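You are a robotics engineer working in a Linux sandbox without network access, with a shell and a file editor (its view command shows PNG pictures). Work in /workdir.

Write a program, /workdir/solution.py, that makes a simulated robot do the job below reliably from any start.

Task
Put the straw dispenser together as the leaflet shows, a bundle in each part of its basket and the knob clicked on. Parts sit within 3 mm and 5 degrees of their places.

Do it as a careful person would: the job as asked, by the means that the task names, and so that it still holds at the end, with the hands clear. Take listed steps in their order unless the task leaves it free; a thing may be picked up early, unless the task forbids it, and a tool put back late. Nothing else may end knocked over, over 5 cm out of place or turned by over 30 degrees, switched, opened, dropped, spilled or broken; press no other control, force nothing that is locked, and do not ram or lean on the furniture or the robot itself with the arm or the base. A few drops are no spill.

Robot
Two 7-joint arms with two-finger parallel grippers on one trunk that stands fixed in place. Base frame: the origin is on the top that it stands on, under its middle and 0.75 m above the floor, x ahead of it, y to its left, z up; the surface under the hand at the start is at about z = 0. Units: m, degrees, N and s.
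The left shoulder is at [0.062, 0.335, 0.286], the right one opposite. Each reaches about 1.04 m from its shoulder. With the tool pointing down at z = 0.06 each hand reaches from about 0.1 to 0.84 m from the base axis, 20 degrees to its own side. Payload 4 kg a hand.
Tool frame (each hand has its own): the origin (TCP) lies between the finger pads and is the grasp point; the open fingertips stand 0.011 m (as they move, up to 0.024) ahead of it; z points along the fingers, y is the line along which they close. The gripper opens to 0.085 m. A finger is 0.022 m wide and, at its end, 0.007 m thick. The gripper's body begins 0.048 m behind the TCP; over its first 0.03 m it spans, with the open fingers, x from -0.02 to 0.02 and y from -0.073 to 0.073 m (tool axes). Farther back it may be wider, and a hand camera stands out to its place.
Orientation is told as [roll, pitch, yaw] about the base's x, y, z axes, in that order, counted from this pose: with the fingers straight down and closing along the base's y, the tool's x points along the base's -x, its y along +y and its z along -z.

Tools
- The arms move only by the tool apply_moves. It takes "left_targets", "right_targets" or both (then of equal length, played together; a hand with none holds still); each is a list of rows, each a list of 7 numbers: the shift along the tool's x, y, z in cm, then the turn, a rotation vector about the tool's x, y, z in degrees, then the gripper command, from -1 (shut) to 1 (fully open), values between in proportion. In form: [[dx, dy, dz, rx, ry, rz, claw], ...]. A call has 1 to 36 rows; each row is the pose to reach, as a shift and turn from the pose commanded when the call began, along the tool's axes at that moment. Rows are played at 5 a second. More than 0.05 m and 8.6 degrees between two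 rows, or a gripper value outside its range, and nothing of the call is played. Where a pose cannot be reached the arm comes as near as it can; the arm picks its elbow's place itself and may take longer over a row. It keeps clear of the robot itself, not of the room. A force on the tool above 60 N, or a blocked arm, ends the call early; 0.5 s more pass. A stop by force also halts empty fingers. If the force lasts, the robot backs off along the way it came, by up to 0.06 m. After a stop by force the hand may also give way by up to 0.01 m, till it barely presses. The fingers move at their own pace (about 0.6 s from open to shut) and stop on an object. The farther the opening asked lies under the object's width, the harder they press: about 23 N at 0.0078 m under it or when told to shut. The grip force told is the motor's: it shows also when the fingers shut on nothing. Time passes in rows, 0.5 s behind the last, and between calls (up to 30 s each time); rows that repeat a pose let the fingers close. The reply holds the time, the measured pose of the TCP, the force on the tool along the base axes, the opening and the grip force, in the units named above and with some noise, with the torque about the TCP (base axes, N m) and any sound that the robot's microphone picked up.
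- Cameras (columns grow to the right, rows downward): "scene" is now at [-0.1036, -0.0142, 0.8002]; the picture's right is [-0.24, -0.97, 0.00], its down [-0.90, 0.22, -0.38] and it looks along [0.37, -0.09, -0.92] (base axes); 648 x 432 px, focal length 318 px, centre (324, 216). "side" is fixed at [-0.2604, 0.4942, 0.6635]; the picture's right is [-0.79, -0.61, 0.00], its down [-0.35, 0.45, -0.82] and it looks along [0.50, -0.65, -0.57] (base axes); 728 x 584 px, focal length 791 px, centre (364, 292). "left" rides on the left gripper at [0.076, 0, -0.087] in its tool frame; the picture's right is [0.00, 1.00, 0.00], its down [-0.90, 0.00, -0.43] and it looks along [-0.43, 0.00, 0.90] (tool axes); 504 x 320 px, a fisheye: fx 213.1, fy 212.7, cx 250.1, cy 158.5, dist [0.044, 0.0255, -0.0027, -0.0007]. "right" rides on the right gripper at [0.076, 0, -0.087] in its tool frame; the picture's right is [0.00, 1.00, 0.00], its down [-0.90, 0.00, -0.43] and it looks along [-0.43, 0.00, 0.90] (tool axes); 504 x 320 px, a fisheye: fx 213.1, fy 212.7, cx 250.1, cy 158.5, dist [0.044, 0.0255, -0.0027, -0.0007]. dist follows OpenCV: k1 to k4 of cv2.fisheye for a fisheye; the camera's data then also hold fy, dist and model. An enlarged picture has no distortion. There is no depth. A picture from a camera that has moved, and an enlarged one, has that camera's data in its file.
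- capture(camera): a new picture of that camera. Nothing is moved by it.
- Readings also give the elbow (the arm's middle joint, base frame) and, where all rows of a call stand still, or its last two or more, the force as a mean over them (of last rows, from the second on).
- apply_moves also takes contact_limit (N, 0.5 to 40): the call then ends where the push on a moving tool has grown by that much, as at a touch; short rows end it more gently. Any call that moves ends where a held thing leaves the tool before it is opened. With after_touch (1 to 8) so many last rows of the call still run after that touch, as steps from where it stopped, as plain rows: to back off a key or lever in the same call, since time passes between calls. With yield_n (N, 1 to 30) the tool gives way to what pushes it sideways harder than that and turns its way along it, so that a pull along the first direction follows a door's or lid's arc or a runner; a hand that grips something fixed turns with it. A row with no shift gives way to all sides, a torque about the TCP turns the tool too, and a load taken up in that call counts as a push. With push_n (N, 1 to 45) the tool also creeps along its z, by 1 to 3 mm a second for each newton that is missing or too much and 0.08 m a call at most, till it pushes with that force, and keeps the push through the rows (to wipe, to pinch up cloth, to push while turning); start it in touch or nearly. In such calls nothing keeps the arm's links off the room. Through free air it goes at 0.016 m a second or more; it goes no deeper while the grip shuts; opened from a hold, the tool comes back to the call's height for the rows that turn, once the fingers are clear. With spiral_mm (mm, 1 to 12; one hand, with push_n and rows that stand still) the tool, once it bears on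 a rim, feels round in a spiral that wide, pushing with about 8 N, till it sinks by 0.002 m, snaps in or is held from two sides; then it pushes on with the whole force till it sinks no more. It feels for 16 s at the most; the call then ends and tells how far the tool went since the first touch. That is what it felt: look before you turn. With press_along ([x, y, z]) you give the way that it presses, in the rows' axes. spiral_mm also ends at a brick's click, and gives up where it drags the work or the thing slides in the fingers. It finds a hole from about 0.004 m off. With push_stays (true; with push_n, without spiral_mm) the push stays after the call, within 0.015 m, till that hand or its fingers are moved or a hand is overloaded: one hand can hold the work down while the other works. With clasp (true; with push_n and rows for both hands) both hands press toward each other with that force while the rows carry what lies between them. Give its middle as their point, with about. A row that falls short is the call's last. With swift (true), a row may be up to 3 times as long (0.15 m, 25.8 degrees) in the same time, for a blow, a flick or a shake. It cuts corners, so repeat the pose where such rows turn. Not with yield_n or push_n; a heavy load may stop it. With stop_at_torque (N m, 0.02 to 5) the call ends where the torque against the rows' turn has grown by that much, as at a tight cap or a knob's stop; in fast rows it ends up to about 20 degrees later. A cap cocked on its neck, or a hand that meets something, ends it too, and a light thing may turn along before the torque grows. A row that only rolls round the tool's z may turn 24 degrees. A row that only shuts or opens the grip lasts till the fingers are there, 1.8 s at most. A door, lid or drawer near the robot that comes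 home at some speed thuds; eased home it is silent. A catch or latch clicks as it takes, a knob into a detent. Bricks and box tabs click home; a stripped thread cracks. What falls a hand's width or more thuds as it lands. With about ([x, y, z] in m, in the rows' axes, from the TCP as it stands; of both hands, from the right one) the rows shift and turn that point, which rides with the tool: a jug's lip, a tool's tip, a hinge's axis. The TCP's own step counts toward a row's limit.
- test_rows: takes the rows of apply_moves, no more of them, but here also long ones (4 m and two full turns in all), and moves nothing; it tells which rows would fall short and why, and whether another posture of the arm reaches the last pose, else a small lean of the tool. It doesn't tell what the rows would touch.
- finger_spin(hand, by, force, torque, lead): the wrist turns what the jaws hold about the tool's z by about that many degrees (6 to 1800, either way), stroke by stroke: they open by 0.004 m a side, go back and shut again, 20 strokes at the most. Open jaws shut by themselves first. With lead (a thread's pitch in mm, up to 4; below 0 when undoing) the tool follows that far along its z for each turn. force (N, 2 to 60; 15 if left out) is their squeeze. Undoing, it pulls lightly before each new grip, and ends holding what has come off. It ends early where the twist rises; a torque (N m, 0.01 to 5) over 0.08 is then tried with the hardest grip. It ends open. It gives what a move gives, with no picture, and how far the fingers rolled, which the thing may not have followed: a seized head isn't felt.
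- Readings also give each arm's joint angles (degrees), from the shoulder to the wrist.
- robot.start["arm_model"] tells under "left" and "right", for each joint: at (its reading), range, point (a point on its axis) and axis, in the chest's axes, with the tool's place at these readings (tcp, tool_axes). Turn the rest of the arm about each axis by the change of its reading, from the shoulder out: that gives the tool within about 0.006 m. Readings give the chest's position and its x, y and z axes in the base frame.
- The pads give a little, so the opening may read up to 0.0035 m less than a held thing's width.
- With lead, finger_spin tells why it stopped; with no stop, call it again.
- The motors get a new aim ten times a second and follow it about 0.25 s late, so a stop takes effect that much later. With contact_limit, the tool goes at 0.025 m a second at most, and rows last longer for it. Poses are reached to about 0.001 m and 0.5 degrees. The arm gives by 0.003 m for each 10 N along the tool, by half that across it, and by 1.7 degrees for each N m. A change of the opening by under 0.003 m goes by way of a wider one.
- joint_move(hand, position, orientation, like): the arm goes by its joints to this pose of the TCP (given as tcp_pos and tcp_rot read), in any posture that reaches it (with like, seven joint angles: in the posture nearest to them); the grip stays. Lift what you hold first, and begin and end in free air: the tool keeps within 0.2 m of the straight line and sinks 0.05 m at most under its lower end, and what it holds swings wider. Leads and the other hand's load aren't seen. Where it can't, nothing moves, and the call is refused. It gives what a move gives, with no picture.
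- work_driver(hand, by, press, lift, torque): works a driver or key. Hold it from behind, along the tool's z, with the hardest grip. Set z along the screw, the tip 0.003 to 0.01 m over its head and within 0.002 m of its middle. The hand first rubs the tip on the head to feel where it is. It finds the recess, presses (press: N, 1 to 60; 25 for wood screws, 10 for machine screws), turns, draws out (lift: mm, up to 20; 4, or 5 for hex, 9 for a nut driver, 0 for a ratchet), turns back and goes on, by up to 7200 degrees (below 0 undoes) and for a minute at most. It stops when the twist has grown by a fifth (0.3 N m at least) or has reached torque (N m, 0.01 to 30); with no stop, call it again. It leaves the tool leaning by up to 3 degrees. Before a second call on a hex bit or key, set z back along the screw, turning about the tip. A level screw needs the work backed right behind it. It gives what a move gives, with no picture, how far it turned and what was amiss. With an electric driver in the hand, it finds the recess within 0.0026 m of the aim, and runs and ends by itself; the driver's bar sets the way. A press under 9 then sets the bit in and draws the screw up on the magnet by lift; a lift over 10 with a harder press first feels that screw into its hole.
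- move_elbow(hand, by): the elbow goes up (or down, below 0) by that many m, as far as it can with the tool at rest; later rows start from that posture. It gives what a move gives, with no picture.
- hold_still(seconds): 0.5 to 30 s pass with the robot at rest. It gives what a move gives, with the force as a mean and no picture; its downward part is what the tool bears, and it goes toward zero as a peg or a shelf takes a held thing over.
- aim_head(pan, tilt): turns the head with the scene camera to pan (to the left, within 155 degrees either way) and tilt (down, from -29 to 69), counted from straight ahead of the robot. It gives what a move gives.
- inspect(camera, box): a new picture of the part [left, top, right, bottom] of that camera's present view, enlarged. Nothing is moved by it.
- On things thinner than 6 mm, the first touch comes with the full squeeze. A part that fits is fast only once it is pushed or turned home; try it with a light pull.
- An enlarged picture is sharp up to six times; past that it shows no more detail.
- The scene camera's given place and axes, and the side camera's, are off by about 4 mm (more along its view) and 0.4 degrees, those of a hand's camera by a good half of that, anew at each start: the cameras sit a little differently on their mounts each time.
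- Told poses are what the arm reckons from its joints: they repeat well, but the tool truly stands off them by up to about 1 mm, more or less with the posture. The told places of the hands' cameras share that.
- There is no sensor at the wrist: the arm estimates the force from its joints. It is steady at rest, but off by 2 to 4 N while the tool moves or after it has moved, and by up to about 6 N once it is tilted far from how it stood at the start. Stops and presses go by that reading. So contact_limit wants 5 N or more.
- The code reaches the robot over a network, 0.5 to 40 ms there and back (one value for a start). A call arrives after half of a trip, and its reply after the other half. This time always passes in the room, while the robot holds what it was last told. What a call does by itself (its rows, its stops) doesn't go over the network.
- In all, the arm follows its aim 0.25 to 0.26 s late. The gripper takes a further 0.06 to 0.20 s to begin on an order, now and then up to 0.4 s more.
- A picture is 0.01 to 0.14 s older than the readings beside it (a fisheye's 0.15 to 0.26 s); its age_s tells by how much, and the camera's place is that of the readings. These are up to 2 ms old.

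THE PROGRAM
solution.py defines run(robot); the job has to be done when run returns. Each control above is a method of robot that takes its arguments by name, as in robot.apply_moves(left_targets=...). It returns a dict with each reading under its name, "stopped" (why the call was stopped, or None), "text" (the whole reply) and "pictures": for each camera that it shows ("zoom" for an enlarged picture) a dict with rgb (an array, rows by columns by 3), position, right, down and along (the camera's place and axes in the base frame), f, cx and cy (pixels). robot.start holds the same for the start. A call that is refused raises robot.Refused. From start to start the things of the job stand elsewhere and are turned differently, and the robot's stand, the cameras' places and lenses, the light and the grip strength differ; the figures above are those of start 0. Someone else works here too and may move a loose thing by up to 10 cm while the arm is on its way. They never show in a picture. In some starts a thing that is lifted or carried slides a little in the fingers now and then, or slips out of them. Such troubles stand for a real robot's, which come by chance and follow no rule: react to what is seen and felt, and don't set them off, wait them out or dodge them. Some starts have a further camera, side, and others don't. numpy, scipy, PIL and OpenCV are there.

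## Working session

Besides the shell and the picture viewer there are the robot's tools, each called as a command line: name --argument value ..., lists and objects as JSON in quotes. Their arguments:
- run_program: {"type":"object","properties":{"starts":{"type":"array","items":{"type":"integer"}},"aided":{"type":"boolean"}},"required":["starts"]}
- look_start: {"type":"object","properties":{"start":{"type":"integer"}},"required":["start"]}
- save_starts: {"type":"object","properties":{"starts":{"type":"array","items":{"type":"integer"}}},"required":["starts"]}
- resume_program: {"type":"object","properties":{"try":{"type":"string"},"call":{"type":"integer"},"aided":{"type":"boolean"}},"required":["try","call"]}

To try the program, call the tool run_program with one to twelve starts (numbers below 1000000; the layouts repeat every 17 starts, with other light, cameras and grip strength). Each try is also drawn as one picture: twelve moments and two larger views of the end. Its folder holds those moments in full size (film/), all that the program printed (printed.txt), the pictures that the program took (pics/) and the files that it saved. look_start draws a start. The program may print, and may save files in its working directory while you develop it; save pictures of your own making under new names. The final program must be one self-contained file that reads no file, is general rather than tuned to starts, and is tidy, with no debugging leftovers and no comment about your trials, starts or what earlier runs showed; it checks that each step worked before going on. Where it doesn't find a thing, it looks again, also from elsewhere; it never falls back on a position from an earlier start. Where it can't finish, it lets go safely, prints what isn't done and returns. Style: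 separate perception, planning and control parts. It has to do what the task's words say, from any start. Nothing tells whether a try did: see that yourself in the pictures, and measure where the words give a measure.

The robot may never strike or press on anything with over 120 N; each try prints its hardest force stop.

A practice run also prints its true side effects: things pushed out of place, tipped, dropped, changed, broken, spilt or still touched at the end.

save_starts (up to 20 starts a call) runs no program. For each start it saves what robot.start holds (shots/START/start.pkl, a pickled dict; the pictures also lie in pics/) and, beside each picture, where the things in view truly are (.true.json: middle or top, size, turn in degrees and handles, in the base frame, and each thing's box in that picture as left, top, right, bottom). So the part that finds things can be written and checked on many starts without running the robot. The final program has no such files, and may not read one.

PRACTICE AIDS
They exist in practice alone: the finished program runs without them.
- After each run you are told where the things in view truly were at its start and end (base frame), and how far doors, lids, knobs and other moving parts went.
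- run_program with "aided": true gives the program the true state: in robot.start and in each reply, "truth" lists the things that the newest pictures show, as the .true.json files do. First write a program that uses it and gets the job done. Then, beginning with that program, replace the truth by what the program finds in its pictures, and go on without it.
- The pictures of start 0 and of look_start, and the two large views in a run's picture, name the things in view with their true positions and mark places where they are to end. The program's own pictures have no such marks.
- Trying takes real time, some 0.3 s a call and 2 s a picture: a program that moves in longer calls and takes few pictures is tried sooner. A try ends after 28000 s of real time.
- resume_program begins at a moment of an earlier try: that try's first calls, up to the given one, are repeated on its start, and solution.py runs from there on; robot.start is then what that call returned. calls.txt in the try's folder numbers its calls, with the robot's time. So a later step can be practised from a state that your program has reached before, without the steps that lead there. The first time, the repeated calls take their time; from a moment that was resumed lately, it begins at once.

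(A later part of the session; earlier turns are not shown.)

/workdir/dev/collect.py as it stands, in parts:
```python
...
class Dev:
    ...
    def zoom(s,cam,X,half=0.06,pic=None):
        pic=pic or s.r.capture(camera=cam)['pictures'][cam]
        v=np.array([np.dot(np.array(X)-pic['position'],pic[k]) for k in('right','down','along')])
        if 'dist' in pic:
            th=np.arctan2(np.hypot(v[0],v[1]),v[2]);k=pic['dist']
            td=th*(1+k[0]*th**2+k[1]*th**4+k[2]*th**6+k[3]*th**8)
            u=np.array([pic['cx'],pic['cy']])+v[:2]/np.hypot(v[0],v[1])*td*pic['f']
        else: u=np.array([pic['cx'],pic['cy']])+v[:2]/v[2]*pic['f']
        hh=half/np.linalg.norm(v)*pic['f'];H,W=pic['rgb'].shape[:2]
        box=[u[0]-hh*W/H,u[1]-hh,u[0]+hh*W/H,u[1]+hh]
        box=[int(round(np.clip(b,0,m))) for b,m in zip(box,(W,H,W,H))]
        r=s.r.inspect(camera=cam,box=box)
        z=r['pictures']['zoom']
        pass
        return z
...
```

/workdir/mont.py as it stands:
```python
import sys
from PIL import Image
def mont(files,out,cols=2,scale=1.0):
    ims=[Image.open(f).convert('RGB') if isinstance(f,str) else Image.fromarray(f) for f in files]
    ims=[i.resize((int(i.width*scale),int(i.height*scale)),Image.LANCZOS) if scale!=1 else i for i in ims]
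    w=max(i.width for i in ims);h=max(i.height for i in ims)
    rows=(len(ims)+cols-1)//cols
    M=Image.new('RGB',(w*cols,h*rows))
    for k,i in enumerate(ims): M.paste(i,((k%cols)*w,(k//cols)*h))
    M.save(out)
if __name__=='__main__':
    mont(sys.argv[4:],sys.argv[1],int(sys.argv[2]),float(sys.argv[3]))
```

View /workdir/tmp/a.png

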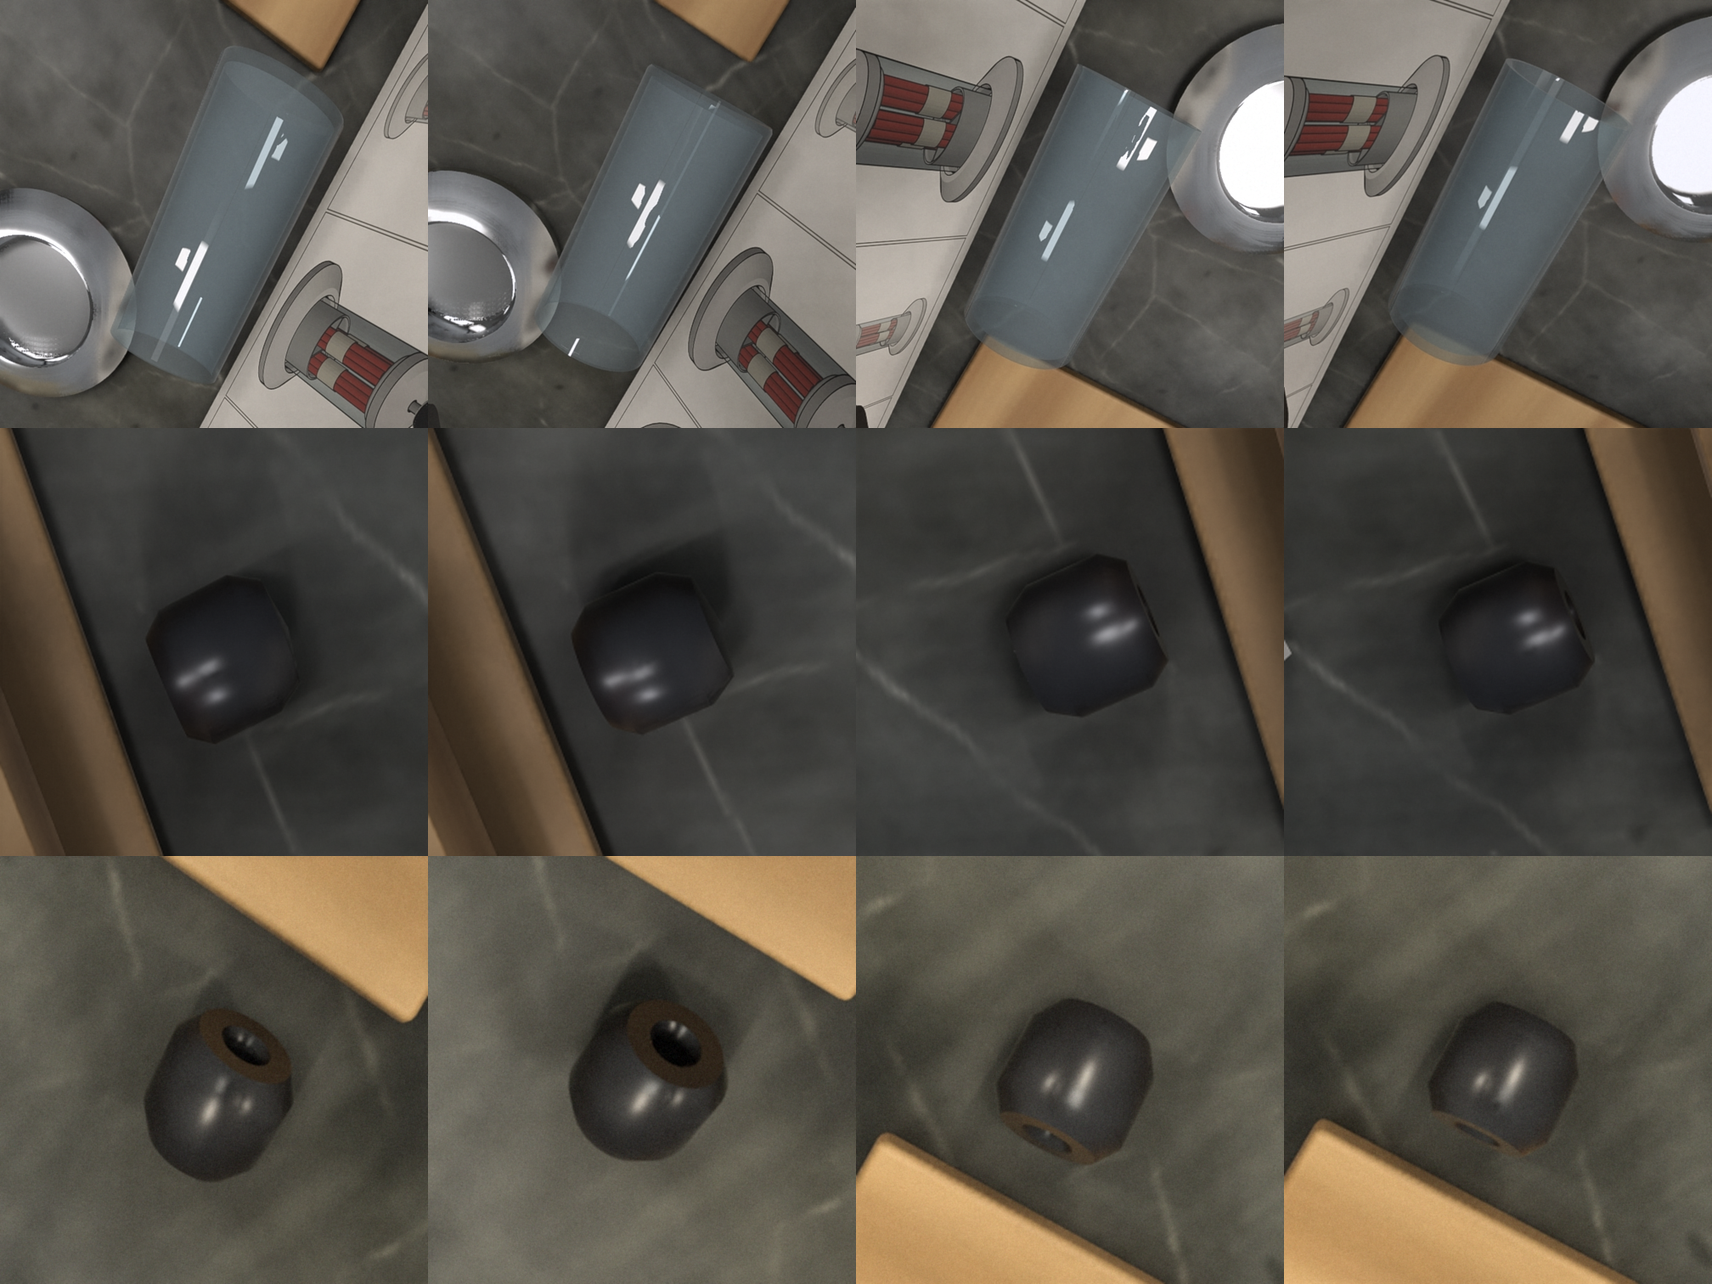

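```bash
cd /workdir; mkdir -p src
cat > src/00_head.py <<'E'
"""Puts the straw dispenser together: jar into foot, basket into jar, three bundles, lid, knob.

The file has four parts. PERCEPTION fits models of the parts to the edges in pictures and maps what
else stands about. PLANNING picks hands, grasps and free paths. CONTROL drives the arms and cameras.
THE JOB strings these together, checks each step and repeats it where it did not work.
Lengths are in metres and angles in degrees, unless a name says otherwise.
"""
from collections import namedtuple

import cv2
import numpy as np
from scipy import ndimage
from scipy.optimize import least_squares
from scipy.spatial.transform import Rotation

MM = 0.001
UP = np.array([0.0, 0.0, 1.0])
HANDS = ('left', 'right')

Place = namedtuple('Place', 'base axis')    # of a part: the middle of its underside, and its own "up"
Pose = namedtuple('Pose', 'point axes')     # of a tool: the TCP, and its x, y and z as columns


def unit(v):
    return v / np.maximum(np.linalg.norm(v, axis=-1, keepdims=True), 1e-12)


def turn(rotation_vector):
    return Rotation.from_rotvec(rotation_vector, degrees=True).as_matrix()


def angle_between(a, b):
    return np.degrees(np.arccos(np.clip(np.dot(a, b), -1.0, 1.0)))


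def heading(azimuth, tilt=90.0):
    """The unit vector that leans by tilt from the vertical toward the azimuth."""
    a, t = np.radians([azimuth, tilt])
    return np.array([np.sin(t) * np.cos(a), np.sin(t) * np.sin(a), np.cos(t)])


def axes_around(axis):
    """Right-handed axes, as columns, of which the last is the given one."""
    x = unit(np.cross([0.0, 1.0, 0.0] if abs(axis[1]) < 0.9 else [1.0, 0.0, 0.0], axis))
    return np.column_stack([x, np.cross(axis, x), axis])


def grid(*ranges):
    return np.stack(np.meshgrid(*ranges, indexing='ij'), axis=-1).reshape(-1, len(ranges))


def apart(a, b):
    """The distance between two points as seen from above."""
    return float(np.hypot(a[0] - b[0], a[1] - b[1]))

E
cat > src/10_view.py <<'E'

# =====================================================================================================
# PERCEPTION
# =====================================================================================================

WORK_AREA = ((-0.08, 0.54), (-0.42, 0.48))      # where the parts are looked for: x and y
CAMERA_ON_TOOL = np.array([0.076, 0.0, -0.087])
CAMERA_AXES_ON_TOOL = np.array([[0.0, 1.0, 0.0], [-0.9036, 0.0, -0.4285], [-0.4285, 0.0, 0.9036]])
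ABOVE_FINGERS = 0.11        # a hand camera's picture shows no finger above this slope below its axis


class View:
    """An undistorted picture with its camera. The mount error is a shift and a turn in camera axes."""

    def __init__(self, camera, picture, mount_error=np.zeros(6)):
        self.camera = camera
        self.rgb = np.asarray(picture['rgb'])
        self.focal = float(picture['f'])
        self.centre = np.array([picture['cx'], picture['cy']], float) - 0.5
        self.told_origin = np.asarray(picture['position'], float)
        self.told_axes = Rotation.from_matrix([picture[k] for k in ('right', 'down', 'along')]).as_matrix()
        self.correct(mount_error)
        self.thin_edges = {}
        self.edge_fields = {}

    def correct(self, mount_error):
        self.origin = self.told_origin + mount_error[:3] @ self.told_axes
        self.axes = turn(mount_error[3:]) @ self.told_axes

    def pixels(self, points):
        local = (points - self.origin) @ self.axes.T
        return self.centre + self.focal * local[..., :2] / np.maximum(local[..., 2:], 1e-3)

    def on_level(self, pixels, height=0.0):
        """Where the rays through these pixels meet a level plane."""
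        slopes = (pixels - self.centre) / self.focal
        rays = np.concatenate([slopes, np.ones_like(slopes[..., :1])], axis=-1) @ self.axes
        return self.origin + rays * (height - self.origin[2]) / np.minimum(rays[..., 2:], -1e-3)

    def shows(self, points, above_fingers=False):
        pixels = self.pixels(points)
        rows, columns = self.rgb.shape[:2]
        if above_fingers and self.camera in HANDS:
            rows = min(rows, self.centre[1] + ABOVE_FINGERS * self.focal)
        return np.all((pixels >= 1) & (pixels <= [columns - 2, rows - 2]), axis=-1)

    def pixel_size(self, point):
        return max(float((point - self.origin) @ self.axes[2]), 0.03) / self.focal

    def sample(self, image, points):
        """The values of an image of this view's size at a two-dimensional array of points."""
        return cv2.remap(image, self.pixels(points).astype(np.float32), None, cv2.INTER_LINEAR)

    def redness(self):
        red, green, blue = cv2.split(cv2.GaussianBlur(self.rgb.astype(np.float32), (0, 0), 0.8))
        return (red - 2 * green + blue) / (red + green + blue + 30)

    def edge_field(self, channel, blur):
        """Blurred thin edges as (cos, sin) of twice their normal's angle: about 1 on a clear edge."""
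        level = max(0, int(round(2 * np.log2(max(blur, 1.0)))))
        if (channel, level) not in self.edge_fields:
            if channel not in self.thin_edges:
                self.thin_edges[channel] = self.find_edges(channel)
            sigma = 2 ** (level / 2)
            field = cv2.GaussianBlur(self.thin_edges[channel], (0, 0), sigma) * np.float32(2.5 * sigma)
            self.edge_fields[channel, level] = field / np.maximum(1, np.linalg.norm(field, axis=2, keepdims=True))
        return self.edge_fields[channel, level]

    def find_edges(self, channel):
        if channel == 'red':
            image = 255 * np.clip(self.redness(), 0.08, 0.3)[..., None]
        else:
            image = self.rgb.astype(np.float32)
        dx = ndimage.gaussian_filter(image, (1.2, 1.2, 0), order=(0, 1, 0))
        dy = ndimage.gaussian_filter(image, (1.2, 1.2, 0), order=(1, 0, 0))
        cos2, sin2 = (dx * dx - dy * dy).mean(axis=2), (2 * dx * dy).mean(axis=2)
        energy = np.hypot(cos2, sin2) + 1e-9
        normal = 0.5 * np.arctan2(sin2, cos2)
        rows, columns = np.indices(energy.shape, dtype=np.float32)
        ahead, behind = (cv2.remap(energy, columns + s * np.cos(normal), rows + s * np.sin(normal), cv2.INTER_LINEAR)
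                         for s in (1, -1))
        grain = 9.0 if channel == 'red' else max(4 * np.percentile(energy, 40), 0.2)
        weight = ((energy >= ahead) & (energy > behind)) * energy ** 2 / (energy ** 2 + grain ** 2)
        weight *= np.maximum(np.abs(np.cos(normal)), np.abs(np.sin(normal)))
        return (np.stack([cos2, sin2], axis=2) * (weight / energy)[..., None]).astype(np.float32)


def stitch(pictures):
    """Joins enlargements that were taken from one place into one picture."""
    focal = float(np.mean([p['f'] for p in pictures]))
    corners = np.array([(np.array([[0, 0], p['rgb'].shape[1::-1]]) - [p['cx'], p['cy']]) / p['f'] for p in pictures])
    low, high = corners[:, 0].min(axis=0) * focal, corners[:, 1].max(axis=0) * focal
    size = tuple(int(v) for v in high - low)
    total, weights = np.zeros(size[::-1] + (3,), np.float32), np.zeros(size[::-1], np.float32)
    for picture, (corner, _) in zip(pictures, corners):
        scale = focal / picture['f']
        warp = np.column_stack([scale * np.eye(2), corner * focal - low + 0.5 * (scale - 1)])
        inner = np.pad(np.ones(np.subtract(picture['rgb'].shape[:2], 4), np.uint8), 2)
        weight = cv2.warpAffine(cv2.distanceTransform(inner, cv2.DIST_L1, 3) ** 2, warp, size)
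        total += cv2.warpAffine(picture['rgb'].astype(np.float32), warp, size, flags=cv2.INTER_CUBIC) * weight[..., None]
        weights += weight
    rgb = np.clip(total / np.maximum(weights, 1e-6)[..., None], 0, 255).astype(np.uint8)
    return dict(pictures[0], rgb=rgb, f=focal, cx=-low[0], cy=-low[1])


# ---- The counter top: it calibrates the cameras, and shows where there is room ------------------------

def level_grid(step, height=0.0, margin=0.0):
    xs, ys = (np.arange(low - margin, high + margin, step) for low, high in WORK_AREA)
    return grid(xs, ys, [height]).reshape(len(xs), len(ys), 3)


def ground_masks(view):
    """The pixels that look like the counter top, and those that look like the wooden board."""
    smooth = cv2.medianBlur(view.rgb, 5).astype(np.float32) + 4
    points = level_grid(0.01)
    colours = view.sample(smooth, points)[view.shows(points, above_fingers=True)]
    plain = colours[np.ptp(colours, axis=1) < 0.3 * colours.max(axis=1)]
    if len(plain) < 20:
        return np.zeros(smooth.shape[:2], bool), np.zeros(smooth.shape[:2], bool)
    dark = plain[plain.sum(axis=1) < 1.45 * np.percentile(plain.sum(axis=1), 25)]
    red, green, blue = cv2.split(np.log(smooth / np.median(dark, axis=0)))
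    counter = (green < 0.52) & (green > -1.0) & (np.abs(red - green) < 0.14) & (np.abs(blue - green) < 0.17)
    wood = (red - green > 0.14) & (red - green < 0.6) & (green - blue > 0.18) & (green > -0.4)
    return counter, wood


def counter_texture(view, step):
    """The grain of the counter as seen from straight above, and where this view shows it."""
    points = level_grid(step)
    grey = cv2.GaussianBlur(np.log(view.rgb.astype(np.float32).mean(axis=2) + 10), (0, 0), 0.8)
    flat = view.sample(grey, points)
    valid = view.shows(points, above_fingers=True) & (view.sample(np.float32(ground_masks(view)[0]), points) > 0.5)
    valid = ndimage.binary_erosion(ndimage.binary_closing(valid, iterations=3), iterations=6)
    return (cv2.GaussianBlur(flat, (0, 0), 1.0) - cv2.GaussianBlur(flat, (0, 0), 5.0)) * valid, valid


def match_texture(first, second, reach, half=20):
    """Cells of the first texture with the places, in cells, where the second has the same grain."""
    both = ndimage.uniform_filter(np.float32(first[1] & second[1]), 2 * half) > 0.9
    edge = half + reach + 1
    for i, j in grid(*(np.arange(edge, n - edge, 30) for n in both.shape)):
        if not both[i, j]:
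            continue
        patch = first[0][i - half:i + half + 1, j - half:j + half + 1]
        around = second[0][i - half - reach:i + half + reach + 1, j - half - reach:j + half + reach + 1]
        likeness = cv2.matchTemplate(around, patch, cv2.TM_CCOEFF_NORMED)
        a, b = np.unravel_index(likeness.argmax(), likeness.shape)
        if likeness[a, b] > 0.6 and 0 < min(a, b) and max(a, b) < 2 * reach:
            lines = np.array([likeness[a - 1:a + 2, b], likeness[a, b - 1:b + 2]])
            fine = 0.5 * (lines[:, 0] - lines[:, 2]) / np.minimum(lines @ [1, -2, 1], -1e-6)
            yield (i, j), np.array([i + a, j + b]) - reach + fine


def calibrate(views):
    """Finds how each camera sits on its mount, such that all views agree on the counter's grain."""
    cameras = sorted({view.camera for view in views})
    spread = np.array([[2.5 * MM] * 3 + [0.25] * 3 if c in HANDS else [5 * MM] * 3 + [0.4] * 3 for c in cameras])
    posture = np.array([0.3 * MM] * 3 + [0.04] * 3)
    corner = np.array([WORK_AREA[0][0], WORK_AREA[1][0]])

    def apply(x):
        mounts = dict(zip(cameras, x[:spread.size].reshape(-1, 6) * spread))
        for view, own in zip(views, x[spread.size:].reshape(-1, 6)):
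            view.correct(mounts[view.camera] + own * posture)
        return mounts

    def misfit(x):
        apply(x)
        gaps = np.concatenate([(a.on_level(at_a) - b.on_level(at_b))[:, :2] for a, b, at_a, at_b in pairs]) / MM
        squares = np.sum(gaps ** 2, axis=1, keepdims=True) + 1e-9
        return np.concatenate([(gaps * np.sqrt(np.log1p(squares / 0.3) / squares)).ravel(), x])

    x = np.zeros(spread.size + 6 * len(views))
    for reach in (20, 4):
        textures = [counter_texture(view, MM) for view in views]
        pairs = []
        for i, j in zip(*np.triu_indices(len(views), 1)):
            cells = np.array(list(match_texture(textures[i], textures[j], reach)))
            if len(cells):
                points = np.pad(corner + cells * MM, [(0, 0), (0, 0), (0, 1)])
                pairs.append((views[i], views[j], views[i].pixels(points[:, 0]), views[j].pixels(points[:, 1])))
        if pairs:
            x = least_squares(misfit, x, max_nfev=25, ftol=1e-4).x
    return apply(x)

E
cat > dev/load.py <<'E'
import sys,glob,pickle,time,numpy as np
sys.path.insert(0,'/workdir')
from mont import mont
np.set_printoptions(precision=2,suppress=True,linewidth=170)
import types
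S=types.ModuleType('S'); sys.modules['S']=S
exec(compile(''.join(open(f).read() for f in sorted(glob.glob('/workdir/src/*.py'))),'S','exec'),S.__dict__)
def survey(o):
    V=[v for v in o['views'] if v['tag']=='survey']
    return [S.View('scene',S.stitch([v for v in V if v['cam']=='scene']))]+[S.View(v['cam'],v) for v in V if v['cam']!='scene']
E
cat > tmp/t.py <<'E'
exec(open('dev/load.py').read())
import cv2
ims=[]
for s in (17,7,12,15):
    o=pickle.load(open(f'runs/011_start{s}/out.pkl','rb')); V=survey(o)
    t=time.time(); m=S.calibrate(V); print(s,time.time()-t,{k:v*[1000,1000,1000,1,1,1] for k,v in m.items()})
    T=[S.counter_texture(v,0.001) for v in V]
    for name in ('own','mount'):
        res=[]
        for i in range(len(V)):
            for j in range(i):
                res+=[np.subtract(*c) for c in S.match_texture(T[i],T[j],4)]
        res=np.array(res); print('  ',name,len(res),np.percentile(np.linalg.norm(res,axis=1),[50,90]))
        for v in V: v.correct(m[v.camera])
        T=[S.counter_texture(v,0.001) for v in V]
    pickle.dump(m,open(f'tmp/cal{s}.pkl','wb'))
    for v in (V[0],V[2],V[7]):
        c,w=S.ground_masks(v); im=v.rgb.copy(); im[c]=im[c]*0.6+[0,90,0]; im[w]=im[w]*0.6+[0,0,100]; ims.append(cv2.resize(im,(int(im.shape[1]*380/im.shape[0]),380)))
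mont([np.hstack(ims[k:k+3])[:,:1400] for k in range(0,12,3)],'tmp/a.png',1,0.8)
E
python3 tmp/t.py
```

```text
17 6.539382696151733 {'left': array([ 0.93, -1.87, -5.  , -0.02,  0.32, -0.2 ]), 'right': array([-1.61, -0.7 ,  0.13, -0.  , -0.09,  0.04]), 'scene': array([ 1.03,  6.27,  9.97, -0.04,  0.12, -0.28])}
   own 2113 [0.18 0.76]
   mount 2106 [0.37 1.08]
7 5.8548583984375 {'left': array([-2.57, -0.88,  2.4 , -0.04, -0.13,  0.14]), 'right': array([-0.49,  0.17,  0.86,  0.12, -0.28,  0.2 ]), 'scene': array([ 2.84,  0.58,  2.14, -0.23,  0.22,  0.23])}
   own 1877 [0.19 0.73]
   mount 1859 [0.46 1.05]
12 6.474681854248047 {'left': array([-1.28, -1.1 , -1.07, -0.13, -0.25,  0.47]), 'right': array([-0.46,  1.05, -0.39, -0.02, -0.38,  0.31]), 'scene': array([ 2.89, -2.94,  5.63,  0.13, -0.  ,  0.39])}
   own 2362 [0.26 0.96]
   mount 2365 [0.51 1.21]
15 6.435257434844971 {'left': array([ 0.18, -1.16, -0.39, -0.03,  0.18,  0.03]), 'right': array([ 1.7 , -0.75, -3.75,  0.06, -0.04, -0.08]), 'scene': array([-2.3 ,  0.45,  4.68, -0.38, -0.18, -0.25])}
   own 2450 [0.14 0.56]
   mount 2433 [0.38 0.9 ]
```

View /workdir/tmp/a.png

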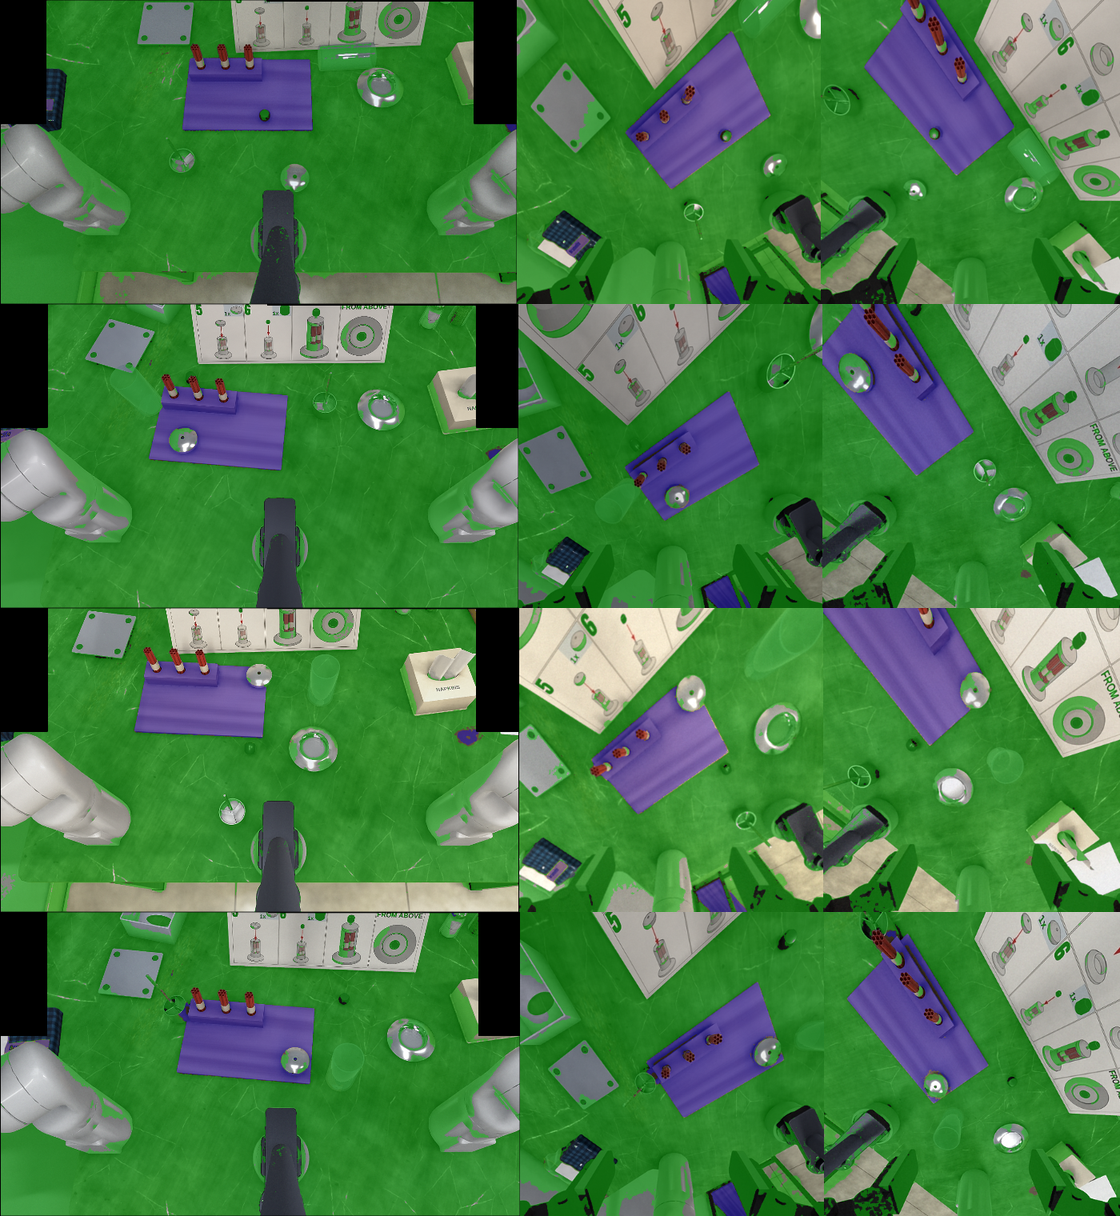

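```bash
cd /workdir; ls -la . src dev tmp runs | head -120
```

```text
.:
total 56
drwxr-xr-x  9 agent agent  4096 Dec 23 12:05 .
drwxr-xr-x 22 root  root   4096 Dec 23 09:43 ..
drwxr-xr-x  2 agent agent  4096 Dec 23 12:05 dev
-rw-r--r--  1 agent agent   589 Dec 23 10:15 mont.py
drwxr-xr-x  2 agent agent  4096 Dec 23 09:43 pics
drwxr-xr-x 15 agent agent  4096 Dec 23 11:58 runs
drwxr-xr-x 39 agent agent  4096 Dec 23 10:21 shots
-rw-r--r--  1 agent agent 11167 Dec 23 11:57 solution.py
drwxr-xr-x  2 agent agent  4096 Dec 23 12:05 src
drwxr-xr-x  3 agent agent  4096 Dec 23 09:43 start0
drwxr-xr-x  2 agent agent  4096 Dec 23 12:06 tmp

dev:
total 40
drwxr-xr-x 2 agent agent  4096 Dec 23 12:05 .
drwxr-xr-x 9 agent agent  4096 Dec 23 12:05 ..
-rw-r--r-- 1 agent agent  2438 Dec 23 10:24 base.py
-rw-r--r-- 1 agent agent 11167 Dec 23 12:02 collect.py
-rw-r--r-- 1 agent agent  3248 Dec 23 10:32 e0.py
-rw-r--r-- 1 agent agent  1422 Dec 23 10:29 k0.py
-rw-r--r-- 1 agent agent   828 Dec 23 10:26 kin.py
-rw-r--r-- 1 agent agent   514 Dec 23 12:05 load.py

runs:
total 60
drwxr-xr-x 15 agent agent 4096 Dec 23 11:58 .
drwxr-xr-x  9 agent agent 4096 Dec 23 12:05 ..
drwxr-xr-x  4 agent agent 4096 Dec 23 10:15 002_start0
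drwxr-xr-x  4 agent agent 4096 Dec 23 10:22 004_start1
drwxr-xr-x  4 agent agent 4096 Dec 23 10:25 005_start8
drwxr-xr-x  4 agent agent 4096 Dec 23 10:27 006_start3
drwxr-xr-x  4 agent agent 4096 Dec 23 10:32 007_start8
drwxr-xr-x  4 agent agent 4096 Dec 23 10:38 008_start8
drwxr-xr-x  4 agent agent 4096 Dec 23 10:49 009_start8
drwxr-xr-x  4 agent agent 4096 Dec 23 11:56 010_start0
drwxr-xr-x  4 agent agent 4096 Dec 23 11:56 010_start6
drwxr-xr-x  4 agent agent 4096 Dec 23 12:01 011_start12
drwxr-xr-x  4 agent agent 4096 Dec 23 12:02 011_start15
drwxr-xr-x  4 agent agent 4096 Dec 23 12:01 011_start17
drwxr-xr-x  4 agent agent 4096 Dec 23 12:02 011_start7

src:
total 24
drwxr-xr-x 2 agent agent  4096 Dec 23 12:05 .
drwxr-xr-x 9 agent agent  4096 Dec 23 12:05 ..
-rw-r--r-- 1 agent agent  1931 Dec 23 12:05 00_head.py
-rw-r--r-- 1 agent agent 10139 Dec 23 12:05 10_view.py

tmp:
total 6244
drwxr-xr-x 2 agent agent    4096 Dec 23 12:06 .
drwxr-xr-x 9 agent agent    4096 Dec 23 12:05 ..
-rw-r--r-- 1 agent agent 1940693 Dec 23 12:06 a.png
-rw-r--r-- 1 agent agent    1715 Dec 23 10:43 am.py
-rw-r--r-- 1 agent agent 1329613 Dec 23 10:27 b.png
-rw-r--r-- 1 agent agent     379 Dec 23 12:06 cal12.pkl
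-rw-r--r-- 1 agent agent     379 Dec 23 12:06 cal15.pkl
-rw-r--r-- 1 agent agent     379 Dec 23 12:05 cal17.pkl
-rw-r--r-- 1 agent agent     379 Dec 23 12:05 cal7.pkl
-rw-r--r-- 1 agent agent 3088239 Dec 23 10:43 st8.pkl
-rw-r--r-- 1 agent agent    1012 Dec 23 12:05 t.py
```

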